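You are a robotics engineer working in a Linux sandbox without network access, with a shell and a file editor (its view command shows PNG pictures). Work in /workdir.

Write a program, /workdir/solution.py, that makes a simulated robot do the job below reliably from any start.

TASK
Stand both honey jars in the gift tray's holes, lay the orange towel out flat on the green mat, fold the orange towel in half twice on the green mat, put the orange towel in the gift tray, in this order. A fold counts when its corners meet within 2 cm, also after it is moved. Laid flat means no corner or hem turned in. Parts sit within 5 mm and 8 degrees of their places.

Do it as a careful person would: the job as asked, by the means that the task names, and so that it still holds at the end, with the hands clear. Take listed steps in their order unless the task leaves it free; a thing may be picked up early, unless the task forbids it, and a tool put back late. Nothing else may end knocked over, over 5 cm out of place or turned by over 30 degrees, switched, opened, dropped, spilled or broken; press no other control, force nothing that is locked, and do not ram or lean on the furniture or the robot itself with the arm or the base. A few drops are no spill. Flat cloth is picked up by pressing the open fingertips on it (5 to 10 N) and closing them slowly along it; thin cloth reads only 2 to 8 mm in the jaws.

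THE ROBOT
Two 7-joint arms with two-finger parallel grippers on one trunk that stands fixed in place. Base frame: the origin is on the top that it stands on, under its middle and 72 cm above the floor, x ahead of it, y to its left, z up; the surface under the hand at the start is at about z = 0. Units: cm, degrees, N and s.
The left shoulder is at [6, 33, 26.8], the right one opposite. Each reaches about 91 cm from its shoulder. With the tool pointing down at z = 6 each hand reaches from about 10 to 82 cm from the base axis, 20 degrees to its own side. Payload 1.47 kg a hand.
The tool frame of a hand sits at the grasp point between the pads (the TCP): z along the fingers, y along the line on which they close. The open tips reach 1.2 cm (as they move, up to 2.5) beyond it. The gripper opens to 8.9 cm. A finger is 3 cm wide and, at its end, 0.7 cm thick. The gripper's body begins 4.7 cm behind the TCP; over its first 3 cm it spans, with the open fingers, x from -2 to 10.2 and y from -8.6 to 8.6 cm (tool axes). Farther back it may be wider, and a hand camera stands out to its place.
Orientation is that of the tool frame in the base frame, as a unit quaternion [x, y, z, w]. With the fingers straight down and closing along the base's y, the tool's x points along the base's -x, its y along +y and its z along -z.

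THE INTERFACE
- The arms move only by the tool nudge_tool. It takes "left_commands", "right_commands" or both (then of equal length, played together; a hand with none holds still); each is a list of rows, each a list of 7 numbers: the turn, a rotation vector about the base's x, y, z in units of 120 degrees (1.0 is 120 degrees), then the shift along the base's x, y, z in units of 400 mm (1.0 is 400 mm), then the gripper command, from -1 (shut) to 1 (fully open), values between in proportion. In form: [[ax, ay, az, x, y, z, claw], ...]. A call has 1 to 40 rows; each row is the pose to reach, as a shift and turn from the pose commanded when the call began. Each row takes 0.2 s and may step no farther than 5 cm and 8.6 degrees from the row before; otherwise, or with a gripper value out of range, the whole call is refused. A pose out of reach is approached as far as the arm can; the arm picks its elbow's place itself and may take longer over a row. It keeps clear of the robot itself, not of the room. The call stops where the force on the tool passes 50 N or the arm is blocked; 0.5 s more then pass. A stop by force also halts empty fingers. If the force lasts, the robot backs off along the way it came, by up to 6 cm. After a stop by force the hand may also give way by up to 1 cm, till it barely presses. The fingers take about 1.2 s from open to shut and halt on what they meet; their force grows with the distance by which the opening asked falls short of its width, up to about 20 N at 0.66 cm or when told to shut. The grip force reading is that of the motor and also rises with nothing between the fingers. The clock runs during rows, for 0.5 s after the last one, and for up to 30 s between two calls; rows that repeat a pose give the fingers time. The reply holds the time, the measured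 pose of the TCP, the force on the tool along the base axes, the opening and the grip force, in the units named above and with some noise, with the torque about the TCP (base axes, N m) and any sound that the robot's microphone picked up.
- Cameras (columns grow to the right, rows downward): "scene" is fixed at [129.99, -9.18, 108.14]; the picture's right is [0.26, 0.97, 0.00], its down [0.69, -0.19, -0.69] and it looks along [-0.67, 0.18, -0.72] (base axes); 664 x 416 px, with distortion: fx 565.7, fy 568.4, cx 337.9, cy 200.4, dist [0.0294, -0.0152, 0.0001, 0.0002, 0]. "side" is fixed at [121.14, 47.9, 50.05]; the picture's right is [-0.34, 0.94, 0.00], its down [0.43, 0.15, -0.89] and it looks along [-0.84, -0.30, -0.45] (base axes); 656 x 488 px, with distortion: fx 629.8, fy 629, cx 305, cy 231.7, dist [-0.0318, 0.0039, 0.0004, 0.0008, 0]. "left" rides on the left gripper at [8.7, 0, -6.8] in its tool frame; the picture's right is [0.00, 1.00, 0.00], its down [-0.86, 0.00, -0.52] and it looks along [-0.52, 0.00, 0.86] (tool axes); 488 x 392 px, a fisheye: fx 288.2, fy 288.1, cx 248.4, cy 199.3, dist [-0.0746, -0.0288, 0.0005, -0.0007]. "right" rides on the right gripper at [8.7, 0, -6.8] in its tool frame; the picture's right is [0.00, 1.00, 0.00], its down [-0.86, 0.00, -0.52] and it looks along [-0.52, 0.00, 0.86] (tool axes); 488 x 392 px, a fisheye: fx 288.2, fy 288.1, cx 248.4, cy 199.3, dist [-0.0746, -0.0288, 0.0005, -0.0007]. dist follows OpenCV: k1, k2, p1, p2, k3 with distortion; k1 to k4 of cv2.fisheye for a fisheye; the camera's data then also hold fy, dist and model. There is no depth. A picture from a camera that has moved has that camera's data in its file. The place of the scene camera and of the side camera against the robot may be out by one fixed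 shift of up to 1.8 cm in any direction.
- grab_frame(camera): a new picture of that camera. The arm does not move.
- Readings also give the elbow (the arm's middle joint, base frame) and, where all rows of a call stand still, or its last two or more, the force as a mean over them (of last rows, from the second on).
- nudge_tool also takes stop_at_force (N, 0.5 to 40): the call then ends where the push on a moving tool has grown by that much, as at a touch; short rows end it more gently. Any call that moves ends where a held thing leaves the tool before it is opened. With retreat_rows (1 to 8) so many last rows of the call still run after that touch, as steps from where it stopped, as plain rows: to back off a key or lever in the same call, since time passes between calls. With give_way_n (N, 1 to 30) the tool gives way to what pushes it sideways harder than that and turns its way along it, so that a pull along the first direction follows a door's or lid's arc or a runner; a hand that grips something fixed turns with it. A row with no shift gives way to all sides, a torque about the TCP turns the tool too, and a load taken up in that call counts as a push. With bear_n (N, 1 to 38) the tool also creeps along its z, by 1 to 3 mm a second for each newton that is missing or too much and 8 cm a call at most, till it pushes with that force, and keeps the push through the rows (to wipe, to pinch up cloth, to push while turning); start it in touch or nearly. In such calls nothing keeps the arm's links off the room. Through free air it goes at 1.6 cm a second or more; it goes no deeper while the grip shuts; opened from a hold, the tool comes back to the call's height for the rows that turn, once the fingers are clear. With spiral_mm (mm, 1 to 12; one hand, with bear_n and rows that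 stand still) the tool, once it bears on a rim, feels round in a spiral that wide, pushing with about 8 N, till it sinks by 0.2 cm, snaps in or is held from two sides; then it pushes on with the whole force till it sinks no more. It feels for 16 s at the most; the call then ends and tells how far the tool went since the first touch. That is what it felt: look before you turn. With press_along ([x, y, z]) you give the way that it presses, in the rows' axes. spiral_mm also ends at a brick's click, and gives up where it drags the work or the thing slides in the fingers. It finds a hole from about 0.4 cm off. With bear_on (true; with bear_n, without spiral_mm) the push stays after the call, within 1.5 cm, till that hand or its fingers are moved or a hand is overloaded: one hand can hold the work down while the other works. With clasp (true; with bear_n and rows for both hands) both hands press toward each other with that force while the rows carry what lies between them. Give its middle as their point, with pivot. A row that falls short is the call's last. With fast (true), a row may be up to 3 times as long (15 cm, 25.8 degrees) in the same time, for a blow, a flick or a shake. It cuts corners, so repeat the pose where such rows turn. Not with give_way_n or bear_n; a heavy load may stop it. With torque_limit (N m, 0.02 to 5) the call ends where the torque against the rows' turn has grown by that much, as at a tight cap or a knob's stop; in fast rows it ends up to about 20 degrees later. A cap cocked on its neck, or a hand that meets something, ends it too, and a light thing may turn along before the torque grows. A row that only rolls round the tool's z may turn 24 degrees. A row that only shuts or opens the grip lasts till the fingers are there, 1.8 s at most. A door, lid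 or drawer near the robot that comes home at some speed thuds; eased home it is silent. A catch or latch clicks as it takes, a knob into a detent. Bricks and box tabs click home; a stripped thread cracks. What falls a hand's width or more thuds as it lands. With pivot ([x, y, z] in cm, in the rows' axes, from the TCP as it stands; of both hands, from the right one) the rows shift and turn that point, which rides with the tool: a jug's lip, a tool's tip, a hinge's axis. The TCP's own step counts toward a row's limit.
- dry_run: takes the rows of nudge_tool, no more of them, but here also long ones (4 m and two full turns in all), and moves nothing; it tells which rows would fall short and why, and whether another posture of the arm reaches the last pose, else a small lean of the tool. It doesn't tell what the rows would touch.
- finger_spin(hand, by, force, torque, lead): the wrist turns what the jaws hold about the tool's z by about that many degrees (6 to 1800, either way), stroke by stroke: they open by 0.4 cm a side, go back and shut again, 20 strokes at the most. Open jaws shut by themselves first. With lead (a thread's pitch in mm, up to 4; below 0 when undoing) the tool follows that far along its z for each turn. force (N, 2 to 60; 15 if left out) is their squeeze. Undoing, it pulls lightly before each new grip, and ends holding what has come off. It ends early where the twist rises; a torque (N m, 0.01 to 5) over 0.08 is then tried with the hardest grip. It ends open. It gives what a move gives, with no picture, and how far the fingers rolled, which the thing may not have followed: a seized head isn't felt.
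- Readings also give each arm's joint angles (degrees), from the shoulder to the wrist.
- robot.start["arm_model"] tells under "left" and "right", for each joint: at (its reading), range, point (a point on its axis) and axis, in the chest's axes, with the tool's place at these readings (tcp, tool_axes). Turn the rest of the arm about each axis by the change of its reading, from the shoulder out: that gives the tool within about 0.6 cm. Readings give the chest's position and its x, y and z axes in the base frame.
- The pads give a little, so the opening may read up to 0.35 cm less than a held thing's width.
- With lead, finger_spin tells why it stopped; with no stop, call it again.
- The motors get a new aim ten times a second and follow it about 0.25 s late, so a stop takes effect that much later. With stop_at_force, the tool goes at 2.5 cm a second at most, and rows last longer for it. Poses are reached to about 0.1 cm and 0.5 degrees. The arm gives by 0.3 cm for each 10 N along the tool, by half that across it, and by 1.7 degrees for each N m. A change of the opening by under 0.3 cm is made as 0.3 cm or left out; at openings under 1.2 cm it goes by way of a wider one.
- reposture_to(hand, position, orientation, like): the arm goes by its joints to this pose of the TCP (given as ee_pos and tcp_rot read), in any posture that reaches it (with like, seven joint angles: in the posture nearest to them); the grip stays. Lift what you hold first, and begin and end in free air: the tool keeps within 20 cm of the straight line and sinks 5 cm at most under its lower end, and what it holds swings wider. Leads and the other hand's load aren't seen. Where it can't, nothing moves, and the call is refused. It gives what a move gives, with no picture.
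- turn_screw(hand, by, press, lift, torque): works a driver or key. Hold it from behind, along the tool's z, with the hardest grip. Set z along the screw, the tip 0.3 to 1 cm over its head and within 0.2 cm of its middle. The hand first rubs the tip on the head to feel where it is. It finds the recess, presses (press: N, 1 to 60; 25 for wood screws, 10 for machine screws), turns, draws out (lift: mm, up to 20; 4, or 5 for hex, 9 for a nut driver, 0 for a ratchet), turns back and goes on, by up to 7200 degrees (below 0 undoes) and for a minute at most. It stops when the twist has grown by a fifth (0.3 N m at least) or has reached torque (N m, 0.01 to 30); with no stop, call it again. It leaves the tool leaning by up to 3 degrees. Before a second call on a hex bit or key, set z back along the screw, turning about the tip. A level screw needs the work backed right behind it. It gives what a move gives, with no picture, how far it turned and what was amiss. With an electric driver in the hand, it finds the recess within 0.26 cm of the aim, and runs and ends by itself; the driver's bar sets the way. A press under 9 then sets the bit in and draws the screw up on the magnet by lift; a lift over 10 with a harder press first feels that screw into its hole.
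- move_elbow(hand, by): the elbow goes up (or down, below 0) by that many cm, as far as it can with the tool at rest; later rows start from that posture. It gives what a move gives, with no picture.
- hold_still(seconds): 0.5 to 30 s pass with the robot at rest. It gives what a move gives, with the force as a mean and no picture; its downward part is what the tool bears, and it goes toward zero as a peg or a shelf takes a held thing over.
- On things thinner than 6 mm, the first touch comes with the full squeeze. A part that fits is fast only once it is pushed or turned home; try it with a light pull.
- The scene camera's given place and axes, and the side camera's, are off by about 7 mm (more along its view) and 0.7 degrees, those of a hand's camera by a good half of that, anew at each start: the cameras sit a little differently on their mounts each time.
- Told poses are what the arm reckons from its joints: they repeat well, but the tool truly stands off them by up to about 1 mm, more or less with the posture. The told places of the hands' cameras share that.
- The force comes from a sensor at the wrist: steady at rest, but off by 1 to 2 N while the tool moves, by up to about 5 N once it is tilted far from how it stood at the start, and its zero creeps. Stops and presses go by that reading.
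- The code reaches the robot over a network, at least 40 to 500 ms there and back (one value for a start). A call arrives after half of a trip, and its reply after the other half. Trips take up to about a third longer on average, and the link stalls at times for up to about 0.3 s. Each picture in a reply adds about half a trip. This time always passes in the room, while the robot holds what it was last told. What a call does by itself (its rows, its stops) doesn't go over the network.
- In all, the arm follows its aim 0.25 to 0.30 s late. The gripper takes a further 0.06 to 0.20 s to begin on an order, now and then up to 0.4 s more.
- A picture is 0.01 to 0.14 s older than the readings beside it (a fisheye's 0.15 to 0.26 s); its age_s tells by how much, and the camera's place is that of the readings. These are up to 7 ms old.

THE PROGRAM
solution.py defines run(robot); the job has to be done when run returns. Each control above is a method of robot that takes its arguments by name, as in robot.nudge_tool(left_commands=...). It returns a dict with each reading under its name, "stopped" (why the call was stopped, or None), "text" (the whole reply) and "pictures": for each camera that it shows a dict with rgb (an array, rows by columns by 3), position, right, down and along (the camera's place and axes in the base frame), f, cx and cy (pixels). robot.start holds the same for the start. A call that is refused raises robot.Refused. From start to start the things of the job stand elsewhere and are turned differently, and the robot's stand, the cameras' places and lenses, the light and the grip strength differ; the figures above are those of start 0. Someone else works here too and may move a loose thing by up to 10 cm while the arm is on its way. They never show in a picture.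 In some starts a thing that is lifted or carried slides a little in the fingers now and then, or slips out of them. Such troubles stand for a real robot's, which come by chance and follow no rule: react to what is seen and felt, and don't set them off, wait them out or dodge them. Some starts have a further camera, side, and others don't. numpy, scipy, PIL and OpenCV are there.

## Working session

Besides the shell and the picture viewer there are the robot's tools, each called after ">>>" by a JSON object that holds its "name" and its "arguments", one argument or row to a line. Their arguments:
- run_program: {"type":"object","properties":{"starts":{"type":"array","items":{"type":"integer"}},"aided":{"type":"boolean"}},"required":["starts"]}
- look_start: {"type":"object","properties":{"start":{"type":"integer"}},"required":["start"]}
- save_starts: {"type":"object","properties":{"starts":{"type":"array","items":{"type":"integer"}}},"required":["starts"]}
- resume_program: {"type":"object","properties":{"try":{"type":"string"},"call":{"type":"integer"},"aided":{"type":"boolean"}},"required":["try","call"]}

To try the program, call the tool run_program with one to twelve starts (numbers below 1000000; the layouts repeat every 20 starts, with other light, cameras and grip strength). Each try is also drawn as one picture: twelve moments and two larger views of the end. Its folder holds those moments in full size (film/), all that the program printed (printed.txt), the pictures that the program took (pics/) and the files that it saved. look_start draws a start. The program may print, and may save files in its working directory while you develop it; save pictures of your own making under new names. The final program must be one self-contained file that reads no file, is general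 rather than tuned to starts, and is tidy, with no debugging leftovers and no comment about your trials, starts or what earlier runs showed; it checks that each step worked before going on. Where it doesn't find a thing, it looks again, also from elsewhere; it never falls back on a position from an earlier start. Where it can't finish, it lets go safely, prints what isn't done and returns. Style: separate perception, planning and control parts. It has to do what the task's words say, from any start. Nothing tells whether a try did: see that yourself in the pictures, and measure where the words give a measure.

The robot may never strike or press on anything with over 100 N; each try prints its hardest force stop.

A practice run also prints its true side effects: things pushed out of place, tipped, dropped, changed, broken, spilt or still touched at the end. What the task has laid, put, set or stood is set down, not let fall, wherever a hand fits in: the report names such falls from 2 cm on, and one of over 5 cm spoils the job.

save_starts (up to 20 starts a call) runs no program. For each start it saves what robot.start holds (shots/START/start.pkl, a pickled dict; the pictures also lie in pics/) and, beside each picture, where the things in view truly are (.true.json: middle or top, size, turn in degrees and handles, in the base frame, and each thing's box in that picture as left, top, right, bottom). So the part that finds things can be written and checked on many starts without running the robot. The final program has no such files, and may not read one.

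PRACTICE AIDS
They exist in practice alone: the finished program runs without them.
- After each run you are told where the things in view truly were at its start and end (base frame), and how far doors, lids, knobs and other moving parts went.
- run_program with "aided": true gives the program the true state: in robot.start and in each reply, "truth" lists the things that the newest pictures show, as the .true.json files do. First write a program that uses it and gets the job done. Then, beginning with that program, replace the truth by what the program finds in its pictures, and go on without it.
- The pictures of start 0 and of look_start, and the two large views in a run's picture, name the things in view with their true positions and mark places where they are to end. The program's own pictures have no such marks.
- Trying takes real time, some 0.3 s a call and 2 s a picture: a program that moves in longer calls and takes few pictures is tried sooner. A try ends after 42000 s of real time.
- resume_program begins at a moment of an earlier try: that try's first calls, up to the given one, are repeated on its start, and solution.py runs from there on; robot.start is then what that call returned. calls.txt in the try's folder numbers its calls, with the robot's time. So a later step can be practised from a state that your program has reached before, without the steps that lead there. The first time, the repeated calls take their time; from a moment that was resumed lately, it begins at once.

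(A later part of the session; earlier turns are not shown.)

```bash
cd /workdir; cat src/c_planning.py
```

```text
# ----------------------------------------------------------------- planning

def pose(xy, z, yaw=180., lean=(0., 0.), gap=0.):
    """A hand's pose. At yaw 180 its camera is on the far side; lean is where and how far the fingers point."""
    return np.array([xy[0], xy[1], z, yaw, lean[0], lean[1], gap], float)


def changed(old, xy=None, z=None, yaw=None, lean=None, gap=None, shift=(0., 0., 0.)):
    new = old.copy()
    for part, value in ((slice(0, 2), xy), (2, z), (3, yaw), (slice(4, 6), lean), (6, gap)):
        if value is not None:
            new[part] = value
    new[:3] += shift
    return new


def raised(old, by):
    return changed(old, shift=(0., 0., by))


def orientation(p):
    lean = Rotation.from_rotvec([p[5], -p[4], 0], degrees=True)
    return lean * Rotation.from_euler('z', p[3], degrees=True) * Rotation.from_quat([0, 1, 0, 0])


def pose_of(xyz, turned, yaw, gap):
    """The pose of a hand at that place and in that orientation; of its yaws, the one nearest to the given one."""
    fingers = turned.apply([0, 0, 1])
    lean = unit(fingers[:2]) * np.degrees(np.arccos(np.clip(-fingers[2], -1, 1)))
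    upright = Rotation.from_rotvec([-lean[1], lean[0], 0], degrees=True) * turned
    return pose(xyz, xyz[2], nearest_turn(bearing(upright.apply([-1, 0, 0])), yaw, 360.), lean, gap)


def other_than(hand):
    return HANDS[hand == 'left']


def nearest_hand(xy):
    return min(HANDS, key=lambda hand: np.linalg.norm(xy - SHOULDER[hand]))


def easy_yaw(hand, xy):
    """The yaw at which the wrist is in the middle of its range."""
    return bearing(xy - SHOULDER[hand]) + 180.


def lean_to_reach(hand, xy):
    """Close to its shoulder or to the trunk a hand has to point its fingers toward them."""
    inward = SHOULDER[hand] - xy
    return (unit(inward) * np.interp(np.linalg.norm(inward), [11., 14., 22.], [36., 22., 0.])
            - unit(xy) * np.interp(np.linalg.norm(xy), [8., 15.], [20., 0.]))


def wrists_have_room(station):
    wrists = {hand: (p[:3] - orientation(p).apply([0, 0, WRIST_TO_TOOL]))[:2] for hand, p in station.items()}
    return all(np.linalg.norm(wrist - SHOULDER[hand]) > 21.5 and np.linalg.norm(wrist) > 14.5
               for hand, wrist in wrists.items())


def level_lean(hand, xy, yaw):
    """The least lean that reaches the place with both fingertips at one height, if there is such a lean."""
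    leans = (pitch * heading(yaw) for pitch in sorted(range(-27, 28, 3), key=abs))
    return next((lean for lean in leans if wrists_have_room({hand: pose(xy, 0., yaw, lean)})), lean_to_reach(hand, xy))


def fingertips(hand, xy, height=0., yaw=180., gap=0., lean=(0., 0.)):
    """The pose that has the fingertips at that height over xy."""
    xy, pressing = np.asarray(xy), gap > 2. and height < 1.
    p = pose(xy, height, yaw, lean + (level_lean(hand, xy, yaw) if pressing else lean_to_reach(hand, xy)), gap)
    length = np.interp(gap, [4., 5., 6., 7., 8., FULL_GAP], [2.5, 2.4, 2.25, 2., 1.65, 1.2])
    p[:3] -= orientation(p).apply([0, 0, length])
    return raised(p, np.abs(orientation(p).as_matrix()[2, :2]) @ [1.2, .7])


def watching(xy, height, yaw=180., pitch=13.):
    """The pose that has the camera at that height over xy; at a pitch of 31 it looks straight down."""
    p = pose(xy, height, yaw, -pitch * heading(yaw), FULL_GAP)
    p[:3] -= orientation(p).apply(CAMERA_IN_TOOL)
    return p


def parked(hand):
    return pose(SHOULDER[hand] * [1, 1.55] + [25, 0], 28., gap=FULL_GAP)


def way_round(hand, start, goal, height, parts=5):
    """Up to the height, in an arc round the shoulder, and down to the goal."""
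    def polar(p):
        out = p[:2] - SHOULDER[hand]
        lean = complex(*p[4:6]) / complex(*heading(p[3]))
        return np.array([np.linalg.norm(out), bearing(out), max(p[2], height), p[3], lean.real, lean.imag])

    way = [changed(start, z=max(start[2], height))]
    for radius, azimuth, z, yaw, ahead, aside in np.linspace(polar(start), polar(goal), parts + 1)[1:]:
        lean = ahead * heading(yaw) + aside * heading(yaw + 90)
        way.append(pose(SHOULDER[hand] + radius * heading(azimuth), z, yaw, lean, goal[6]))
    return way + [goal]


def jar_walls(jars):
    return np.array([[*(jar + JAR_RADIUS * heading(angle)), z]
                     for jar in jars for angle in range(0, 360, 20) for z in (4., 6., 8.1)]).reshape(-1, 3)


def compartment_of(tray):
    return Rectangle(tray.place(*COMPARTMENT), nearest_turn(tray.turn, 0.), COMPARTMENT_SIZE)


def tray_rims(tray):
    return np.concatenate([np.linspace([*a, TRAY_RIM], [*b, TRAY_RIM], 40)
                           for corners in (tray.corners(), compartment_of(tray).corners())
                           for a, b in zip(corners, np.roll(corners, 1, 0))])


def clearance(grip, obstacles):
    """The room between the open gripper at that pose and those points."""
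    points = (obstacles - grip[:3]) @ orientation(grip).as_matrix()
    boxes = (([-1.5, -4.6, 0.], [1.5, 4.6, 2.5]), ([-1.5, -6., -2.], [1.5, 6., 0.]),
             ([-2., -8.6, -4.7], [2., 8.6, -2.]), ([-2., -8.6, -12.], [12., 8.6, -4.7]))
    return min(np.linalg.norm(points - np.clip(points, low, high), axis=1).min(initial=2.) for low, high in boxes)


def jar_grips(hand, jar, hole, others):
    """Pairs of poses, for taking the jar and for setting it in the hole, that keep it upright; the best first."""
    def choices(place, z, pitch):
        needed = lean_to_reach(hand, place)
        for off in range(-90, 91, 15):
            yaw = easy_yaw(hand, place) + off
            grip = pose(place, z, yaw, pitch * heading(yaw), JAR_GAP)
            room = clearance(grip, jar_walls(others))
            if room > .4 and grip[4:6] @ unit(needed) >= np.linalg.norm(needed) - 2:
                yield abs(off) / 30 - 2 * room, grip

    pairs = [(pitch / 5 + cost + more, take, put) for pitch in (0., 12., 20., 26., 32.)
             for cost, take in choices(jar, JAR_GRIP, pitch)
             for more, put in choices(hole, JAR_GRIP + TRAY_FLOOR, pitch)]
    return [pair[1:] for pair in sorted(pairs, key=lambda pair: pair[0])]


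def rightings(hand, middle, axis, spot, obstacles):
    """Pairs of poses for taking a fallen jar and for holding it over the spot, turned by up to 90 degrees toward upright."""
    tilt, easy = np.degrees(np.arccos(axis[2])), easy_yaw(hand, middle[:2])
    turn, needed = tilt if tilt < 80 else 90. if tilt < 105 else tilt - 90., lean_to_reach(hand, middle[:2])
    lids = [bearing(axis)] if 15 < tilt < 165 else easy + np.array([180., 135., 225., 90., 270.])
    for side, lid, depth in product((1, -1), lids, (1., 1.9)):
        yaw = nearest_turn(lid + 90. + 90. * side, easy, 360.)
        pitch = np.clip(needed @ heading(yaw), side * turn - 70., side * turn + 45.)
        take = pose(middle[:2], middle[2], yaw, needed + (pitch - needed @ heading(yaw)) * heading(yaw), JAR_GAP)
        take[:3] += (.3 + axis[2]) * axis - orientation(take).apply([0, 0, depth])
        if abs(yaw - easy) < 150. and clearance(take, obstacles) > .15:
            pitch -= side * turn
            yaw = easy_yaw(hand, spot) - 90. * (pitch < -15.)
            yield take, pose(spot, 9., yaw, pitch * heading(yaw))


def freeing(hand, middle, axis, spot, obstacles):
    """Poses between which the fingers, astride a lying jar, slide it into the open."""
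    offsets = middle[:2] - obstacles[:, :2]
    distances = np.linalg.norm(offsets, axis=1)
    shift = 3.5 * unit(unit(distances ** -4) @ offsets) if distances.min() < 8. else 6. * unit(spot - middle[:2])
    yaw = nearest_turn(bearing(axis), easy_yaw(hand, middle[:2]))
    return [fingertips(hand, xy, middle[2] + .75 * JAR_RADIUS, yaw, 3.5) for xy in (middle[:2], middle[:2] + shift)]


def distance_to_way(way, xy):
    points = np.concatenate([np.linspace(a[:2], b[:2], 8) for a, b in zip(way, way[1:])])
    return np.linalg.norm(points - xy, axis=1).min()


def both_hands(middle, span, height, line=-90., yaw=180., lean=(0., 0.), gap=0.):
    """Poses for both hands, span apart; line is the bearing from the left fingertips to the right ones."""
    half = heading(line) * span / 2
    return {hand: fingertips(hand, middle + side * half, height, yaw, gap, lean) for hand, side in zip(HANDS, (-1, 1))}


def in_turn(*stations):
    """Joins poses for several hands into a way for each."""
    return {hand: [station[hand] for station in stations] for hand in stations[0]}


def tip_grip(hand, tip, inward, misses):
    """The pose for pinching a corner that lies alone; after a miss it is wider and bears more on the outer finger."""
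    gap, inset, lean = ((4.4, .3, 1.), (5.2, .9, 6.), (6., 1.1, 3.))[misses]
    at = tip + (gap / 2 + inset) * inward
    yaw = nearest_turn(bearing(inward) + 90., (easy_yaw(hand, at) + 180) / 2)
    return fingertips(hand, at, 0., yaw, gap, lean * inward)


def laying_down(start, end, span, hanging):
    """Stations that trail cloth from both hands, from start toward end.

    The way sinks at 45 degrees, but less steeply while the cloth touches down, so that its hem is drawn out.
    """
    length, along, drop = np.linalg.norm(end - start), unit(end - start), hanging + 1.2
    spare = max(length - drop, 3.)
    for part in np.linspace(0, 1, 9):
        done = min(part * drop + spare * np.interp(part, [0, .25, 1], [0, .6, 1]), length)
        yield both_hands(start + along * done, span, hanging + 2. - part * drop)


def combing(sheet, span, brink, crease, most_roll):
    """Stations that take a sheet, lifted by its middle line, to lie doubled with its crease at that place.

    The halves are turned to face the robot, hung over the table's edge and drawn back across it, which keeps
    them straight and together. The hands roll toward the halves, so that the outer one isn't drawn shorter.
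    """
    hanging, y = sheet.size[1] / 2, crease[1]

    def across(x, height, roll):
        return both_hands(np.array([x, y]), span, height, yaw=90., lean=(roll, 0.))

    roll = next((roll for roll in range(most_roll, 0, -5) if wrists_have_room(across(crease[0], 1., roll))), 0)
    turning = np.linspace([*sheet.middle, sheet.turn], [min(brink - 8., 46.), y, -90.], 7)
    return [*(both_hands(np.array(xy), span, hanging + 1.5, line, line + 180.) for *xy, line in turning),
            *[across(brink + 3., hanging + 1.5, most_roll + 10.)] * 3, across(brink + 3., .57 * hanging, most_roll + 10.),
            across(brink - .77 * hanging, .57 * hanging, roll + 10.), across(crease[0], 1., roll)]


def squaring(sheet, by):
    """Stations that draw a flat sheet out along one diagonal, so that its skew changes by that many degrees."""
    diagonal = np.array([24. * np.sign(by), -34.]) @ sheet.axes()
    span, line = np.linalg.norm(diagonal), bearing(diagonal)
    return [both_hands(sheet.middle, span + more, 0., line, line + 270.) for more in (0., .85 * abs(by) + .3)]


def unbending(hand, sheet, corner, depth=4.8):
    """A way on which one finger stays while the other works a corner to and fro, which takes the crease out of it."""
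    inward = -unit(np.sign(sheet.local(corner)) @ sheet.axes())
    yaw = nearest_turn(bearing(inward) + 90., 180.)
    return [fingertips(hand, corner + (depth - gap / 2) * inward, .3, yaw, gap) for gap in depth - np.array([2.7, .4, 1.5, 0.])]


def pressing_out(hand, packet, height):
    """Ways on which one finger holds the packet while the other strokes its hem away from the spine."""
    def astride(behind_spine, gap):
        spot = packet.place(2. - packet.size[0] / 2, packet.size[1] / 2 - behind_spine - gap / 2)
        return fingertips(hand, spot, height, nearest_turn(packet.turn, 135.), gap)

    return [(astride(1.4, 4.5), astride(1.4, 7.5)), (astride(6., 3.), astride(6., 8.))]


def peering(packet):
    """The pose from which a camera looks low across the packet at its open corner."""
    return watching(packet.corners()[0] + 20. * heading(packet.turn + 45.), 10.5, packet.turn + 225., -20.)


def raising_spine(packet):
    """The right hand's poses for pinching a pleat into the packet's closed corner and for holding that up."""
    spot, outward = packet.place(*(packet.size / 2 - [4.2, 1.3])), heading(packet.turn + 90.)
    return [fingertips('right', spot, height, packet.turn + 90., gap, pitch * outward)
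            for height, gap, pitch in ((.3, 6.8, 15.), (8.5, 0., 40.))]


def clamping_spine(packet, pleat):
    """The left hand's way to have the spine between its fingers, where that slopes down from the raised pleat."""
    frame = Rotation.from_euler('z', packet.turn, degrees=True)
    turned = frame * Rotation.align_vectors([(.69, -.24, .68), (.1, -.9, -.42)], [(1, 0, 0), (0, 0, 1)])[0]
    middle = pleat + frame.apply([-3.3, 2.3, -2.7])
    return [pose_of(middle + turned.apply([0., 0., depth]), turned, packet.turn + 135., 6.) for depth in (-8., .5)]


def over_the_rim(held, compartment):
    """The low way on which a packet, held by its spine at that place, is drawn into the compartment from its side.

    Its closed end droops more than the other, so the hand tilts that end up and draws it out as it touches down.
    """
    def station(xy, height, tilt, roll):
        return fingertips('left', xy, height, compartment.turn + 182., lean=np.array([tilt, -roll]) @ compartment.axes())

    return [station(held + [1., 3.], 5., 14., 40.)] + [
        station(compartment.place(x, y), *rest)
        for x, y, *rest in ((0., -19.6, 5., 12., 35.), (0., -13.6, 9., 13., 38.), (.3, -7.6, 10., 16., 45.),
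                            (.8, -2.6, 8., 14., 45.), (1.1, 2., 5., 12., 40.), (-.2, 4.4, 1.8, 18., 27.))]


def laying_lane(mat, brink):
    """The start and end of the way on which the towel is laid; on a short table it starts between the arms."""
    end = np.array([brink + 2.5, mat.middle[1] - 1.])
    if end[0] - TOWEL_WIDTH < 23.:
        return np.array([11., 1.]), np.array([end[0], 3.])
    return np.array([max(end[0] - TOWEL_WIDTH - 9., 19.), end[1]]), end


def spreading_place(mat):
    """Where the towel is to lie flat: far out on the mat, and a little askew if it has to pass the robot's foot."""
    far, right = min(mat.corners()[:, 0].max() - 3.7, 56.), mat.corners()[:, 1].min() + 3.
    foot = SHOULDER['left'][0] + FOOT_RADIUS
    if far - TOWEL_WIDTH > foot:
        return Rectangle(TOWEL_SIZE / 2 + [far - TOWEL_WIDTH, right], 0., TOWEL_SIZE)
    return Rectangle(TOWEL_SIZE / 2 + [foot - 1.3, right], -5., TOWEL_SIZE)


def regripping_place(sheet, brink):
    """Where the spread towel has to lie for both hands to reach its near corners."""
    near = min(brink - 24.5, 27.)
    return Rectangle(np.array([near + TOWEL_WIDTH / 2, min(sheet.middle[1], 12. if near > 26. else 0.)]), 0., TOWEL_SIZE)
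```

```bash
cd /workdir; cat src/b_perception.py
```

```text
# --------------------------------------------------------------- perception

@dataclass
class Rectangle:
    """A rectangle on the table; one of cloth may be out of square by its skew."""
    middle: np.ndarray
    turn: float
    size: np.ndarray
    skew: float = 0.

    def axes(self):
        return np.array([heading(self.turn), heading(self.turn + 90 + self.skew)])

    def local(self, xy):
        return (xy - self.middle) @ np.linalg.inv(self.axes())

    def place(self, x, y):
        return self.middle + np.array([x, y]) @ self.axes()

    def outside(self, xy):
        """How far points lie beyond the nearest side; below zero inside."""
        return (np.abs(self.local(xy)) - self.size / 2).max(-1)

    def corners(self):
        return np.array([self.place(*(self.size / 2 * s)) for s in ((-1, -1), (1, -1), (1, 1), (-1, 1))])

    def has_size(self, size, tolerance):
        return np.all(np.abs(self.size - size) < tolerance)

    def crosswise(self):
        """The same rectangle with its own x where its y was."""
        return Rectangle(self.middle, self.turn + 90. + self.skew, self.size[::-1], -self.skew)

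    @staticmethod
    def around(points):
        middle, size, turn = cv2.minAreaRect(np.float32(points))
        upright = nearest_turn(turn, 0., 90.)
        return Rectangle(np.array(middle), upright, np.array(size[::-1] if round((upright - turn) / 90) % 2 else size))


class View:
    """A picture of a hand's fisheye camera, taken with open fingers; mount corrects the camera's told place."""

    def __init__(self, picture, mount=np.zeros(6)):
        self.picture = picture
        told = np.array([picture['right'], picture['down'], picture['along']], float)
        self.origin = np.array(picture['position'], float) + mount[:3] @ told
        self.axes = Rotation.from_rotvec(mount[3:], degrees=True).as_matrix() @ told
        self.focus = np.array([picture['f'], picture['fy']])
        self.centre = np.array([picture['cx'], picture['cy']])

    def bend(self, angle):
        return angle * np.polyval([*self.picture['dist'][3::-1], 1.], angle ** 2)

    def pixels(self, points):
        d = (points - self.origin) @ self.axes.T
        off = np.linalg.norm(d[..., :2], axis=-1, keepdims=True) + 1e-9
        return self.centre + self.focus * d[..., :2] / off * self.bend(np.minimum(np.arctan2(off, d[..., 2:]), 1.2))

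    def on_level(self, pixels, z=0.):
        d = (pixels - self.centre) / self.focus
        off = np.linalg.norm(d, axis=-1, keepdims=True) + 1e-9
        angles = np.linspace(0, 1.2, 240)
        rays = np.concatenate([d / off * np.tan(np.interp(off, self.bend(angles), angles)), np.ones_like(off)], -1)
        rays = rays @ self.axes
        return self.origin[:2] + rays[..., :2] * (z - self.origin[2]) / np.minimum(rays[..., 2:], -1e-3)

    def shows(self, pixels):
        """Whether the pixels lie in the picture and clear of the hand's own fingers and body."""
        across, down = np.moveaxis(pixels - self.centre, -1, 0)
        framed = ((pixels > 2) & (pixels < np.array(self.picture['rgb'].shape[1::-1]) - 3)).all(-1)
        return framed & (np.hypot(across, down) < 245) & (down < 142) & ((down < 36) | (np.abs(across) < 72))


class Plan:
    """A view redrawn as seen from straight above, true to scale for what lies at the height z."""

    def __init__(self, view, middle, reach, z=0., cell=.15):
        steps = np.arange(-reach, reach, cell)
        self.cell, self.z, self.first = cell, z, np.asarray(middle) - reach
        self.xy = np.stack(np.meshgrid(steps, steps), -1) + middle
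        pixels = view.pixels(np.dstack([self.xy, np.full(self.xy.shape[:2], z)]))
        self.seen = view.shows(pixels)
        self.rgb = cv2.remap(np.float32(view.picture['rgb']), np.float32(pixels), None, cv2.INTER_LINEAR)

    def disc(self, width):
        return cv2.getStructuringElement(cv2.MORPH_ELLIPSE, (int(width / self.cell) | 1,) * 2)

    def morph(self, mask, how, width):
        return cv2.morphologyEx(np.uint8(mask), how, self.disc(width)) > 0

    def blur(self, image, width):
        return cv2.GaussianBlur(np.float32(image), (0, 0), width / self.cell)


def largest_outline(mask):
    outlines = cv2.findContours(np.uint8(mask), cv2.RETR_EXTERNAL, cv2.CHAIN_APPROX_NONE)[0]
    return max(outlines, key=cv2.contourArea)[:, 0].astype(float) if outlines else np.zeros((0, 2))


def is_green(rgb, white=1.03):
    """white is the ratio of green to red that white things have in this light."""
    red, green, blue = np.moveaxis(np.float32(rgb), -1, 0)
    return (green > 1.2 * white * red + 3) & (green > 1.02 * blue + 2)


def warmth(rgb):
    """Near 0 for white and grey, about 0.25 for pale wood, over 0.5 for orange and gold."""
    return (rgb[..., 0] - rgb[..., 2]) / (rgb[..., 0] + rgb[..., 2] + 10.)


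def is_orange(rgb, least=ORANGE):
    return (warmth(rgb) > least) & (rgb[..., 0] > 1.25 * rgb[..., 1])


def snap_to_edge(rgb, pixels):
    """Moves pixels near an edge of the mat's green to the steepest place of that edge."""
    red = cv2.GaussianBlur(np.float32(rgb[..., 0]), (0, 0), .9)
    slope = np.dstack([cv2.Sobel(red, cv2.CV_32F, 1, 0), cv2.Sobel(red, cv2.CV_32F, 0, 1)])
    offsets = np.linspace(-2.5, 2.5, 11)
    for _ in range(2):
        across = cv2.remap(slope, np.float32(pixels[None]), None, cv2.INTER_LINEAR)[0]
        across /= np.linalg.norm(across, axis=1, keepdims=True) + 1e-6
        samples = cv2.remap(slope, np.float32(pixels + offsets[:, None, None] * across), None, cv2.INTER_LINEAR)
        weight = np.maximum((samples * across).sum(-1), 0) ** 3 + 1e-6
        pixels = pixels + (offsets @ weight / weight.sum(0))[:, None] * across
    return pixels


def mat_edge(view):
    """Pixels on the outline of the green area."""
    pixels = largest_outline(is_green(cv2.GaussianBlur(view.picture['rgb'], (0, 0), .8)))[::4]
    pixels = pixels[view.shows(pixels)]
    return snap_to_edge(view.picture['rgb'], pixels) if len(pixels) else pixels


def mat_points(view):
    return view.on_level(mat_edge(view))


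def rough_mat(view):
    points = mat_points(view)
    return Rectangle.around(points) if len(points) > 60 else None


def fit_mat(pictures, mat):
    """Fits the mat's sides and the cameras' mounts to one another; pictures is a list of (hand, picture)."""
    edges = [mat_edge(View(picture)) for _, picture in pictures]

    def unpack(p):
        return Rectangle(p[:2], p[2], p[3:5]), dict(zip(HANDS, p[5:].reshape(2, 6)))

    def misfit(p):
        sides, mounts = unpack(p)
        return [sides.outside(View(picture, mounts[hand]).on_level(edge))
                for (hand, picture), edge in zip(pictures, edges)]

    p = np.r_[mat.middle, mat.turn, mat.size, np.zeros(12)]
    size = np.sort(MAT_SIZE)[np.argsort(mat.size)]
    for slack in (3., 1., .5, .25):
        p = least_squares(lambda q: np.r_[slack * np.tanh(np.concatenate(misfit(q)) / slack), 6. * (q[3:5] - size), 1.5 * q[5:]],
                          p, max_nfev=12).x
    return unpack(p)


def find_brink(view, mat):
    """The x at which the table ends, beyond the mat."""
    first = mat.middle[0] + mat.size[0] / 2 + .7
    plan = Plan(view, (first + 6., mat.middle[1]), 6., cell=.1)
    steps = np.linalg.norm(np.diff(np.median(plan.blur(plan.rgb, .2), axis=0), axis=0), axis=1)
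    return first + plan.cell * (steps.argmax() + .5)


def edge_directions(plan):
    """For each cell twice the direction of its edge, as a complex number of size 1 where the edge is clear."""
    shades = np.log(plan.blur(plan.rgb, plan.cell) + 8)
    slope = cv2.Sobel(shades, cv2.CV_32F, 1, 0) + 1j * cv2.Sobel(shades, cv2.CV_32F, 0, 1)
    edges = (slope ** 2).sum(-1)
    return edges / (np.abs(edges) + .05) * plan.seen


def ring(radius, middle=(0., 0.)):
    """A drawing of a circle: its points and their normals as complex numbers."""
    spokes = np.exp(2j * np.pi * np.arange(0, 1, .01 / radius))
    return complex(*middle) + radius * spokes, spokes


def frame(size, middle=(0., 0.)):
    corners = Rectangle(np.array(middle), 0., np.array(size)).corners() @ [1, 1j]
    sides = [np.linspace(a, b, int(8 * abs(b - a))) for a, b in zip(corners, np.roll(corners, -1))]
    return np.concatenate(sides), np.concatenate([np.full(len(s), 1j * np.exp(1j * np.angle(s[1] - s[0]))) for s in sides])


def match(plan, edges, points, normals):
    """How well a drawing fits the edges at each cell, from -1 to 1."""
    half = int(np.abs(np.r_[points.real, points.imag]).max() / plan.cell) + 4
    stencil = np.zeros((2 * half + 1,) * 2, complex)
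    cells = np.int32(np.round([points.imag / plan.cell, points.real / plan.cell])) + half
    np.add.at(stencil, tuple(cells), normals ** 2 / len(points))
    return sum(cv2.filter2D(np.float32(part(edges)), -1, plan.blur(part(stencil), .9 * plan.cell),
                            borderType=cv2.BORDER_CONSTANT) for part in (np.real, np.imag))


def best_fit(plan, fit, step):
    """The highest score that fit(turn) gives to any cell, with its place and turn."""
    def best_of(turns):
        scores = ((fit(turn), turn) for turn in turns)
        score, turn = max(scores, key=lambda pair: pair[0].max())
        return score.max(), plan.xy[np.unravel_index(score.argmax(), score.shape)], turn

    return best_of(best_of(range(-180, 180, step))[2] + step * np.linspace(-.6, .6, 11))


def circles(plan, radius, least):
    """Middles of round edges of about that radius and how clear they are, the clearest first."""
    edges = edge_directions(plan)
    score = np.max([match(plan, edges, *ring(radius + more)) for more in (-.12, 0., .12)], axis=0)
    peaks = np.argwhere((score > least) & (score >= cv2.dilate(score, plan.disc(4 * radius))))
    found = []
    for row, column in sorted(peaks, key=lambda peak: -score[tuple(peak)]):
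        top = np.s_[max(row - 3, 0):row + 4, max(column - 3, 0):column + 4]
        weight = np.maximum(score[top] - .85 * score[row, column], 0)
        found.append((np.tensordot(weight, plan.xy[top], 2) / weight.sum(), score[row, column]))
    return found


def find_tray(view):
    """The tray by its rim and its holes, which lie at its own minus x end; None if it isn't seen well."""
    plan = Plan(view, view.origin[:2], 45., TRAY_RIM - .3, .35)
    edges = edge_directions(plan)
    parts = [frame(TRAY_SIZE)] + [ring(HOLE_RADIUS, hole) for hole in HOLES]
    points, normals = (np.concatenate(part) for part in zip(*parts))

    def fit(turn):
        spin = np.exp(1j * np.radians(turn))
        return match(plan, edges, points * spin, normals * spin)

    score, middle, turn = best_fit(plan, fit, 4)
    tray = Rectangle(middle, turn, TRAY_SIZE)
    wooden = np.mean(warmth(plan.rgb[plan.seen & (tray.outside(plan.xy) < 0)]) > .03) > .7
    return tray if score > .5 and wooden else None


def find_compartment(view, rough):
    """The tray's compartment by the edges of its floor and of its rim, from close above."""
    spin, score = np.exp(1j * np.radians(rough.turn)), 0.
    for z, wall in ((TRAY_FLOOR, 0.), (TRAY_RIM, 0.), (TRAY_RIM, .8)):
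        plan = Plan(view, rough.middle, 20., z)
        score += match(plan, edge_directions(plan), *(part * spin for part in frame(COMPARTMENT_SIZE + 2 * wall))) / 3
    if score.max() < .45:
        raise Setback('the tray is not where it was')
    return replace(rough, middle=plan.xy[np.unravel_index(score.argmax(), score.shape)])


def find_hole(view, near):
    found = circles(Plan(view, near, 5., HOLE_RIM, .1), HOLE_RADIUS, .52)
    return next((hole for hole, _ in found if np.linalg.norm(hole - near) < 1.2), None)


def find_lids(view, near, reach, z=JAR_HEIGHT):
    """Middles of golden lids at the height z. One that is pale with glare has to be the clearer in outline."""
    plan = Plan(view, near, reach, z, .1 if reach < 16 else .15)
    lids = []
    for middle, clarity in circles(plan, LID_RADIUS, .42):
        red, green, blue = plan.blur(plan.rgb, .15)[np.linalg.norm(plan.xy - middle, axis=-1) < .8 * LID_RADIUS].T + 1
        yellowness, redness = np.median(green / blue), np.median(red / green)
        if (yellowness > 1.08 and .85 < redness < 1.38 and np.std(red / green) < .11
                and clarity > np.interp(yellowness / redness ** 1.5, [1., 1.2, 1.65], [.78, .66, .42])):
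            lids.append(middle)
    return lids


def find_standing_jars(views, near, reach):
    """Where all the views agree that a lid is at the height of a standing jar's."""
    lids = (find_lids(view, near, reach + 3., JAR_HEIGHT + TRAY_FLOOR / 2) for view in views)
    return [np.mean(same, axis=0) for same in product(*lids) if np.ptp(same, axis=0).max() < .9]


def honey_and_gold(plan):
    """How much each cell looks like honey and like a lid, from 0 to 1."""
    warm, red = plan.seen * warmth(plan.rgb), plan.rgb[..., 0] + 1.
    yellow = np.interp(plan.rgb[..., 1] / red, [.68, .84], [0., 1.])
    bright = np.interp(red / np.percentile(red, 80), [.4, .6], [0., 1.])
    return np.interp(warm, [.42, .66], [0., 1.]) * (1 - yellow) * bright, np.interp(warm, [.25, .47], [0., 1.]) * yellow


def jar_drawing(lid_first):
    """Starts and ends of strokes along a jar's edges, spots on its honey and spots on its lid.

    z is the jar's axis and x faces the viewer, who sees either its lid or its base.
    """
    def circle(angles, heights, radius):
        return np.array([[*(radius * heading(angle)), z] for angle in angles for z in heights])

    def edges(by):
        front, whole = np.arange(-85, 90, 17) + 10 * by, np.arange(0, 360, 12) + 10 * by
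        return np.r_[circle(whole if lid_first else front, [3.8], LID_RADIUS), circle(front, [2.6], LID_RADIUS),
                     circle(front, [1.8], 2.35), circle(front if lid_first else whole, [-3.5], 2.35),
                     circle((-85, 85), np.linspace(-3.2, 1.5, 12) + by, 2.4)]

    face, flank = np.arange(0, 360, 45), np.linspace(-60, 60, 8)
    honey = circle(flank, [-2.], 2.4) if lid_first else circle(face, [-3.5], 1.6)
    lid = circle(face, [3.8], 1.6) if lid_first else circle(flank, [3.4], LID_RADIUS)
    return edges(-.1), edges(.1), np.r_[honey, circle(flank, (-3., 0.), 2.4)], np.r_[lid, circle(flank, [3.2], LID_RADIUS)]


def fit_jar(views, near, reach, standing):
    """The middle of a jar that rests any way up near that place, and its axis toward the lid; or None."""
    plans = [Plan(view, near, reach + 10., 4.5, .14) for view in views]
    cues = [plan.blur(np.dstack([edges.real, edges.imag, *honey_and_gold(plan)]), .2)
            for plan, edges in zip(plans, map(edge_directions, plans))]
    drawings = np.array([np.concatenate(jar_drawing(lid_first)) for lid_first in (False, True)])
    parts = np.cumsum([len(part) for part in jar_drawing(True)])[:-1]

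    def score(view, plan, cue, middle, axis):
        sight = view.origin - middle
        side, points = unit(np.cross(axis, sight)), drawings[np.int8((sight * axis).sum(1) > 0)]
        rays = points @ np.stack([np.cross(side, axis), side, axis], 1) - sight[:, None]
        xy = view.origin[:2] + rays[..., :2] * (plan.z - view.origin[2]) / rays[..., 2:]
        seen = cv2.remap(cue, np.float32((xy - plan.first) / plan.cell), None, cv2.INTER_LINEAR)
        starts, ends, honey, lid = np.split(np.dstack([seen, xy]), parts, 1)
        edges = -(starts[..., :2] @ [1, 1j] * (unit((ends - starts)[..., 4:]) @ [1, -1j]) ** 2).real
        return edges.mean(1) + .7 * np.sqrt(honey[..., 2].mean(1) * lid[..., 3].mean(1))

    def misfit(p):
        middle, axis = p[:3].T, unit(p[3:].T)
        taken = sum(np.linalg.norm(middle[:, :2] - jar, axis=1) < 4.5 for jar in standing)
        sunk = JAR_HEIGHT / 2 * np.abs(axis[:, 2]) + JAR_RADIUS * np.hypot(*axis[:, :2].T) > middle[:, 2] + .7
        return taken + sunk - np.mean([score(*each, middle, axis) for each in zip(views, plans, cues)], axis=0)

    bounds = [*zip(near - reach, near + reach), (2.2, 7.8), (-1., 1.), (-1., 1.), (-1., 1.)]
    best = min((differential_evolution(misfit, bounds, maxiter=70, popsize=40, seed=seed, polish=False,
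                                       updating='deferred', vectorized=True) for seed in range(len(views))),
               key=lambda fit: fit.fun)
    return (best.x[:3], unit(best.x[3:])) if best.fun < -.65 else None


def find_stray_jars(view, standing):
    """Roughly where jars seem to rest, any way up, apart from the standing ones."""
    plan = Plan(view, view.origin[:2], 36., JAR_HEIGHT / 2, .25)
    density = plan.blur(sum(honey_and_gold(plan)), 1.5)
    for jar in standing:
        density[np.linalg.norm(plan.xy - view.on_level(view.pixels(np.r_[jar, JAR_GRIP]), plan.z), axis=-1) < 4.5] = 0.
    peaks = (density > .2) & (density >= cv2.dilate(density, plan.disc(7.)))
    fits = (fit_jar([view], near, 3., standing) for near in plan.xy[peaks][np.argsort(-density[peaks])][:4])
    return [fit[0][:2] for fit in fits if fit]


def find_heap(view, mat, tray):
    """The place where orange stripes lie thickest on the table, or None."""
    plan = Plan(view, view.origin[:2], 45., 2., .25)
    warm = warmth(plan.blur(plan.rgb, .2))
    pale_or_green = (warm < .22) & (plan.rgb.max(-1) > 45) & plan.seen
    table = plan.morph(plan.morph(pale_or_green, cv2.MORPH_OPEN, .8), cv2.MORPH_CLOSE, 5.)
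    stripes = is_orange(plan.rgb) & table & plan.seen & (tray.outside(plan.xy) > 2.5) & (mat.outside(plan.xy) < 30)
    density = plan.blur(stripes, 3.)
    return plan.xy[np.unravel_index(density.argmax(), density.shape)] if density.max() > .08 else None


def clear_of_robot(xy):
    return np.min([np.linalg.norm(xy - foot, axis=-1) for foot in FEET], axis=0) - FOOT_RADIUS


def stripe_bearing(view, xy):
    """The bearing of the towel's stripes round that place, from -90 to 90; they run along its long hems."""
    return np.degrees(np.angle(-edge_directions(Plan(view, xy, 3.5, 1.)).sum())) / 2


def stripe_phase(points, warmths, xy, across):
    """Where the stripes lie round xy, from the warmths of the cloth at those points, as a complex number."""
    depth, along = np.moveaxis((points - xy) @ np.c_[across, normal(across)], -1, 0)
    window = (np.abs(depth) < STRIPE_PITCH / 2) & (np.abs(along) < 1.2)
    if not window.any():
        raise Setback('the towel is out of shape')
    return (warmths[window] - warmths[window].mean()) @ np.exp(2j * np.pi * depth[window] / STRIPE_PITCH)


def finger_offset(view, tips, cloth, across):
    """How far open fingertips, just over the cloth, truly stand from their told place, across the stripes."""
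    plan = Plan(view, tips[:2], 4., tips[2], .04)
    strip = Rectangle(tips[:2] - .35 * normal(across), bearing(across), np.array([7.2, .7])).outside(plan.xy) < 0
    black, lit = np.percentile(plan.rgb[strip].max(-1), [3, 50])
    between = plan.xy[strip & (plan.rgb.max(-1) >= .6 * black + .4 * lit)].mean(0)
    plan = Plan(view, between, 4., .4, .04)
    seen = stripe_phase(plan.xy, warmth(plan.rgb), between, across)
    return np.angle(stripe_phase(cloth.inside, cloth.warmth, tips[:2], across) * seen.conj()) / (2 * np.pi) * STRIPE_PITCH


class Silhouette:
    """The outline of the towel, from the cells of a plan that it covers; edge is the part that is seen sharply."""

    def __init__(self, plan, cloth, sharp):
        cells = largest_outline(cloth).astype(int)
        self.outline = plan.first + plan.cell * cells
        self.inside, self.warmth = plan.xy[cloth], warmth(plan.rgb[cloth])
        self.edge = self.outline[sharp[cells[:, 1], cells[:, 0]]]
        if len(self.edge) < 80 or np.mean(self.warmth > ORANGE) < .1:
            raise Setback('the towel is not where it should be')

    def tip(self, direction):
        """The point that sticks out farthest in that direction, and the way from it into the cloth."""
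        tip = self.outline[np.argmax(self.outline @ direction)]
        return tip, unit(self.inside[np.linalg.norm(self.inside - tip, axis=1) < 4.5].mean(0) - tip)

    def rectangle(self, size):
        """The rectangle of about that size that fits the edge best."""
        rough = Rectangle.around(self.outline)

        def unpack(p):
            return Rectangle(p[:2], p[2], p[3:5], p[5])

        def misfit(p):
            return np.r_[unpack(p).outside(self.edge), .7 * (p[3:5] - size), .1 * p[5]]

        return unpack(least_squares(misfit, np.r_[rough.middle, rough.turn, rough.size, 0.], loss='soft_l1', f_scale=.2).x)

    def disregard(self, xy, reach):
        self.edge = self.edge[np.linalg.norm(self.edge - xy, axis=1) > reach]

    def covers(self, xy):
        return cv2.pointPolygonTest(np.float32(self.outline), xy.tolist(), True) > .3

    def missing(self, corner):
        return np.linalg.norm(self.outline - corner, axis=1).min()

    def flaw(self, sheet):
        """How far the towel's edge strays from the rectangle at most."""
        return np.abs(sheet.outside(self.edge)).max()

    def sides(self, sheet, end):
        """How far the towel reaches to the right and to the left of the sheet's middle line, at its end -1 or 1."""
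        x, y = sheet.local(self.edge).T
        y = y[np.abs(x - end * (sheet.size[0] / 2 - 2.5)) < 3.]
        return np.array([-y.min(initial=0.), y.max(initial=0.)])

    def stripe_phase(self, xy, inward):
        """Where the top layer's stripes lie, going inward from that point of a long hem."""
        return stripe_phase(self.inside, self.warmth, xy + STRIPE_PITCH * inward, inward)

    def shortfall(self, packet, end, hem_phase):
        """How far a packet's top or bottom layer ends short of its open side, at its end -1 or 1.

        The top layer shows it by its stripes. The bottom one is as long as what the top one leaves of the width.
        """
        sides = self.sides(packet, end)
        phase = self.stripe_phase(packet.place(end * (packet.size[0] / 2 - 2.), -sides[0]), packet.axes()[1])
        top = (np.angle(phase / hem_phase, deg=True) / 360 * STRIPE_PITCH + 1.) % STRIPE_PITCH - 1.
        return top, 2 * sides.sum() - top - TOWEL_WIDTH


def towel_on_mat(view, mat, brink, z=.3):
    """The towel's silhouette: on the mat what isn't green, beside it what is striped."""
    plan = Plan(view, mat.middle, 32., z)
    rgb = plan.blur(plan.rgb, .12)
    clear = plan.seen & (clear_of_robot(plan.xy) > .8) & (plan.xy[..., 0] > SHOULDER['left'][0] + 2.)
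    field = clear & (mat.outside(plan.xy) < -.5)
    beside = clear & ~field & (plan.xy < [brink - .5, mat.middle[1] + 20.]).all(-1) & (plan.xy[..., 0] > 15.)
    red, green, _ = np.r_[rgb[field & ~is_green(rgb) & ~is_orange(rgb)], np.ones((1, 3))].T
    cloth = plan.morph(field & ~is_green(rgb, np.median(green / (red + .01))), cv2.MORPH_OPEN, .7)
    cloth &= plan.morph(plan.morph(cloth, cv2.MORPH_OPEN, 1.7), cv2.MORPH_DILATE, 3.5)
    stripes = plan.morph(beside & is_orange(rgb, .7 * ORANGE), cv2.MORPH_OPEN, .4)
    cloth |= beside & plan.morph(cloth | stripes, cv2.MORPH_CLOSE, 8.)
    towel = Silhouette(plan, cloth, plan.morph(field, cv2.MORPH_ERODE, .5))
    pixels = view.pixels(np.c_[towel.edge, np.full(len(towel.edge), z)])
    towel.edge = view.on_level(snap_to_edge(view.picture['rgb'], pixels), z)
    return towel


def towel_in_tray(view, compartment, empty):
    """The towel's silhouette: what is paler or redder than the floor; empty is the view and compartment without it."""
    plan, bare = (Plan(each, place.middle, 19., TRAY_FLOOR + .6) for each, place in ((view, compartment), empty))
    tints, wood = (np.log(plan.blur(rgb, .12) + 8.) @ [[-1, 1], [0, -1], [1, 0]] for rgb in (plan.rgb, bare.rgb))
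    floor = plan.seen & bare.seen & (compartment.outside(plan.xy) < -.2)
    tints -= np.maximum(wood, np.median(wood[floor], axis=0))
    cloth = floor & (tints > np.maximum(np.percentile(tints[floor], 91, axis=0) * [.3, .48], .05)).any(-1)
    for gap, sliver in ((.7, .7), (1.8, .9)):
        cloth = plan.morph(plan.morph(cloth, cv2.MORPH_CLOSE, gap), cv2.MORPH_OPEN, sliver)
    return Silhouette(plan, cloth, floor)


def heap_in_tray(view, compartment):
    """A place near the compartment's middle where the towel's stripes show."""
    plan = Plan(view, compartment.middle, 7., TRAY_FLOOR + 1.)
    warm = warmth(plan.blur(plan.rgb, .2))
    striped = plan.blur(np.abs(warm - plan.blur(warm, 2.)), 2.) * (np.abs(plan.xy - compartment.middle).max(-1) < 3.)
    if striped.max() < .05:
        raise Setback('the towel is nowhere to be seen')
    return plan.xy[striped > .7 * striped.max()].mean(0)


def bent_corners(cloth, sheet, mat, tolerance):
    """The sheet's corners that the towel doesn't reach. Beside the mat its white margin doesn't show."""
    return [corner for corner in sheet.corners() if clear_of_robot(corner) > 6.
            and cloth.missing(corner) > tolerance * np.interp(mat.outside(corner), [-1., .3], [1., 2.5])]


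def hems_meet(cloth, folded):
    """Whether the layers of a towel folded once cover one another: else it is longer, or wider at its open end."""
    length = max(cloth.sides(folded.crosswise(), end).sum() for end in (-1, 1))
    return (cloth.flaw(folded) < 1.3 and folded.has_size((TOWEL_LENGTH / 2, TOWEL_WIDTH), 1.)
            and 2 * length < TOWEL_LENGTH + 1.5 and cloth.sides(folded, 1).sum() < TOWEL_WIDTH + 1.6)


def parting(cloth, packet, hem_phase):
    """About how far apart a packet's corners lie: a layer may end short of the open side, and stick out of the outline."""
    shortfall = np.max([cloth.shortfall(packet, end, hem_phase) for end in (-1, 1)])
    return np.hypot(shortfall, 1.5 * cloth.flaw(packet))


def corner_height(view, cloth, packet):
    """How high the packet's open corner stands, by how much of the mat behind it is hidden in a low view."""
    sight = packet.corners()[0] - view.origin[:2]
    hidden = ((cloth.edge - view.origin[:2]) @ unit(sight)).max()
    return view.origin[2] * (1 - (np.linalg.norm(sight) - .5) / hidden)
```

```bash
cd /workdir; cat dev/trace.py dev/x4.py dev/x5.py dev/build.sh; cat dev/dg.py; cat dev/ed.py
```

```text
# ---- development tracing
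import functools, os, time, traceback
LOG=open('log.txt','w'); DEPTH=[0]; CUR={}
np.set_printoptions(precision=1,suppress=True,linewidth=250)
def log(*a): print('%6.1f'%CUR['A'].readings['time'],' '*DEPTH[0],*a,file=LOG,flush=True)
def things():
    T=CUR['A'].readings.get('truth') or []
    return T['things'] if isinstance(T,dict) else T
def tw():
    t=[t for t in things() if 'towel' in t['name']]
    return t[0] if t else None
def tws():
    t=tw()
    if not t: return ''
    c=np.array(t['own_corners']); d=lambda i,j:round(float(np.linalg.norm(c[i]-c[j])),1)
    return 'C%s o%.2f top%.1f d%s'.replace('d%s','d%s m'+str(t['centre'][:2]).replace(' ',''))%(str(c.tolist()).replace(' ',''),t['lies_open'],t['top_z'],str([d(0,1),d(1,2),d(2,3),d(3,0),d(0,2),d(1,3)]).replace(' ',''))
def hs():
    L=CUR['A'].readings
    return ' '.join('%s%s w%.2f'%(h[0],str(np.round(L[h+'_ee_pos'],1).tolist()).replace(' ',''),L[h+'_grip_width']) for h in HANDS)
def fmt(r):
    if isinstance(r,Rectangle): return 'R(%s %.1f %s %.1f)'%(r.middle,r.turn,r.size,r.skew)
    if isinstance(r,(float,np.floating)): return '%.2f'%r
    if isinstance(r,(tuple,list)): return ' '.join(fmt(x) for x in r)
    if isinstance(r,np.ndarray): return str(r)
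    return '' if r is None or not isinstance(r,(str,int,bool,np.bool_)) else str(r)
def trace(cls,name,state=True):
    f=getattr(cls,name)
    @functools.wraps(f)
    def g(*a,**k):
        DEPTH[0]+=1
        try: r=f(*a,**k)
        except Setback as e:
            DEPTH[0]-=1
            if not getattr(e,'told',0): log('!!',name,str(e)[:200],hs(),tws()); e.told=1
            raise
        DEPTH[0]-=1
        log(name,fmt(r),*((hs(),tws()) if state else ()))
        return r
    setattr(cls,name,g)
_init=Arms.__init__
def init(s,robot): CUR['A']=s; CUR['n']=0; _init(s,robot)
Arms.__init__=init
_follow=Arms.follow
def follow(s,ways,*a,**k):
    r=_follow(s,ways,*a,**k)
    if r and 'stop_at_force' not in k: log('   stop:',r[:110],hs(),'goal',*[w[-1] for w in ways.values()],*[np.round(s.readings[h+'_joint angles']).astype(int) for h in ways])
    return r
Arms.follow=follow
for n in ('gather','stretch','let_go','stroke','take_jar','seat_jar'): trace(Hands,n)
for n in ('rectangle','flaw','sides','shortfall'): trace(Silhouette,n,False)
trace(Silhouette,'tip')
for n in ('survey','locate_tray','locate_heap','loose_jars','fill_hole','move_jar','take_long_hem','trail','stroke_out','right_jar'): trace(Job,n,False)
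for n in ('spread','take_near_hem','smooth_corners','lift_middle','fold','pack','take_spine','fold_twice','press_out','unbend_corners','lay_corner_down','square_up','keep_towel_in','free_hands'): trace(Job,n)
import json
DATA=open('data.jsonl','w')
def rec(tag,**k):
    t=tw(); A=CUR['A']
    d=dict(tag=tag,t=A.readings['time'],cycle=CUR.get('cycle'),C=t and t['own_corners'],open=t and t['lies_open'],top=t and t['top_z'],
           tips={h:np.round(A.tips(h),2).tolist() for h in HANDS},w={h:A.width(h) for h in HANDS},**k)
    print(json.dumps(d,default=lambda o:[*np.round(o.middle,2),round(o.turn,2),*np.round(o.size,2),round(o.skew,2)] if isinstance(o,Rectangle) else np.round(o,3).tolist()),file=DATA,flush=True)
def after(cls,name,fn):
    f=getattr(cls,name)
    def g(*a,**k):
        r=f(*a,**k); fn(r,*a,**k); return r
    setattr(cls,name,g)
after(Hands,'gather',lambda r,*a,**k: rec('gather'))
after(Hands,'carry',lambda r,*a,**k: rec('carry'))
after(Silhouette,'rectangle',lambda r,s,size: rec('rect',R=r,flaw=Silhouette.flaw.__wrapped__(s,r),size=size,miss=[s.missing(c) for c in r.corners()],pic=CUR.get('pic')))
for n in ('spread','fold','pack'): after(Job,n,lambda r,*a,n=n,**k: rec(n,R=r))
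_sb=stripe_bearing
def stripe_bearing(*a): r=_sb(*a); log('stripes','%.0f'%r); return r
after(Job,'survey',lambda r,J: log('brink',J.brink-J.mat.middle[0]))
def jars(): return [t for t in things() if 'jar' in t['name']]
S=int(os.getcwd().split('start')[-1]) if 'start' in os.getcwd() else 0
after(Silhouette,'sides',lambda r,s,sheet,end: rec('sides',sides=r,R=sheet,end=end,pic=CUR.get('pic')))
after(Job,'lift_middle',lambda r,*a: rec('lift',ok=bool(r)))
import pickle
KEEP='/workdir/keep/'+os.path.basename(os.getcwd())
_jinit=Job.__init__
def jinit(s,r): CUR['J']=s; os.makedirs(KEEP,exist_ok=True); _jinit(s,r)
Job.__init__=jinit
def keep(r,H,hand):
    J=CUR.get('J')
    if not J or J.mat is None: return
    CUR['pt']=max(round(H.readings['time'],1),CUR.get('pt',0)+.1); CUR['pic']=n='%s/%06.1f'%(KEEP,CUR['pt']); cv2.imwrite(n+'.jpg',r['rgb'][:,:,::-1],[1,97,cv2.IMWRITE_JPEG_SAMPLING_FACTOR,cv2.IMWRITE_JPEG_SAMPLING_FACTOR_444])
    pickle.dump(dict(cam={k:v for k,v in r.items() if k!='rgb'},hand=hand,mounts=J.mounts,mat=vars(J.mat),tray=J.tray and vars(J.tray),brink=J.brink,aim=H.aim,call=CUR['n'],truth=things()),open(n+'.pkl','wb'))
after(Hands,'snapshot',keep)
after(Arms,'call',lambda *a,**k: CUR.update(n=CUR['n']+1))
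_run=run
def run(robot):
    try: _run(robot)
    except Exception: traceback.print_exc(file=LOG); LOG.flush(); raise
    log('END',hs(),tws(),'cpu',round(time.process_time()))

_rep=Arms.reposture
def rep(s,h,g): log('reposture',h,np.round(s.readings[h+'_joint angles']).astype(int)); _rep(s,h,g)
Arms.reposture=rep
_fj=fit_jar
def fit_jar(v,*a):
    r=_fj(v,*a)
    if len(v)>1: log('lying',fmt(r),[(t['centre'],t['tilt']) for t in jars() if np.linalg.norm(a[0]-t['centre'][:2])<12])
    return r

_ch=corner_height
def corner_height(*a): r=_ch(*a); log('height','%.2f'%r,tws()); return r
_ub=unbending
def unbending(*a): log('unbending',a[2],*a[3:]); return _ub(*a)
_fo=finger_offset
def finger_offset(v,t,*a): r=_fo(v,t,*a); log('offset %.2f tips %.2f %.2f %.2f'%(r,*t)); return r
after(Job,'reach_exactly',lambda r,J,G,c,a: log('exact',*['%.2f'%((J.hands.tips(h)[:2]-G[h][:2])@a) for h in HANDS],'aim',*['%.2f'%((J.hands.aim[h][:2]-G[h][:2])@a) for h in HANDS],tws()))
LIMIT=1500
_recover=Job.recover
def recover(s,**k):
    if s.hands.readings['time']>LIMIT: raise Setback('dev limit')
    CUR['cycle']=CUR.get('cycle',0)+1; _recover(s,**k); log('note |')
Job.recover=recover
LIMIT=520
_recover=Job.recover
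def recover(s,**k):
    if s.hands.readings['time']>LIMIT: raise Setback('dev limit')
    CUR['cycle']=CUR.get('cycle',0)+1; _recover(s,**k); log('note |')
Job.recover=recover
_sc=Job.smooth_corners
def sc(s,p):
    sheet,flat=_sc(s,p); CUR['k']=CUR.get('k',0)+1; t=s.hands.readings['time']
    if t>800: raise Setback('dev limit')
    return sheet,flat and (CUR['k']>2 or t>560)
Job.smooth_corners=sc
def pk(s,p): log('pack  skipped',tws())
Job.pack=pk
#!/bin/bash
# usage: build.sh [dev files...]
cd /workdir; cat src/[a-e]_*.py "$@" > solution.py; python3 -m pyflakes solution.py 2>/dev/null; python3 -c "import solution"
"""dg.py RUN [starts] : one line per start"""
import sys,re,glob,json,numpy as np
for f in sorted(glob.glob(f'/workdir/runs/{sys.argv[1]}_start*/log.txt')):
    s=f.split('start')[1].split('/')[0]
    if sys.argv[2:] and s not in sys.argv[2:]: continue
    out=[s]; DD=[json.loads(l) for l in open(f.replace('log.txt','data.jsonl'))]
    for l in open(f):
        w=l.split()
        if len(w)<2: continue
        ws='/'.join(x[1:4] for x in re.findall(r' w(-?[\d.]+)',l))
        if w[1]=='trail': out.append('tr')
        elif w[1]=='stretch': out.append('S%.0f'%float(w[2]))
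        elif w[1]=='take_near_hem': out.append('FLIP%.0f(%s)'%(float(w[2]),ws))
        elif w[1]=='stroke_out': out.append('i')
        elif w[1]=='smooth_corners':
            d=[d for d in DD if d['tag']=='rect' and d['t']<=float(w[0])+.1][-1]
            out.append('[%s f%.1f m%s]@%s'%('FLAT' if ' True ' in l else 'NF %.0fx%.0f'%tuple(d['R'][3:5]),d['flaw'],','.join('%.1f'%m for m in d['miss']),w[0][:-2]))
        elif w[1] in('fold','fold_twice','pack'): out.append(w[1].upper())
        elif w[1]=='!!': out.append('E' if w[2]=='gather' else '!!%s:%s@%s'%(w[2],re.sub(r'stopped in row \d+ |;.*','',' '.join(w[3:]).split(' l[')[0])[-42:],w[0][:-2]))
        elif w[1]=='note': out.append('\n   ')
    print(*out)
def sub(path,old,new,cnt=1):
    s=open(path).read(); assert s.count(old)>=1,(path,old[:60]); open(path,'w').write(s.replace(old,new,cnt))
def cut(path,a,b,new):
    s=open(path).read(); i=s.index(a); j=s.index(b,i) if b else len(s); open(path,'w').write(s[:i]+new+s[j:])
A,B,C,D,E='src/a_head.py','src/b_perception.py','src/c_planning.py','src/d_control.py','src/e_job.py'
```

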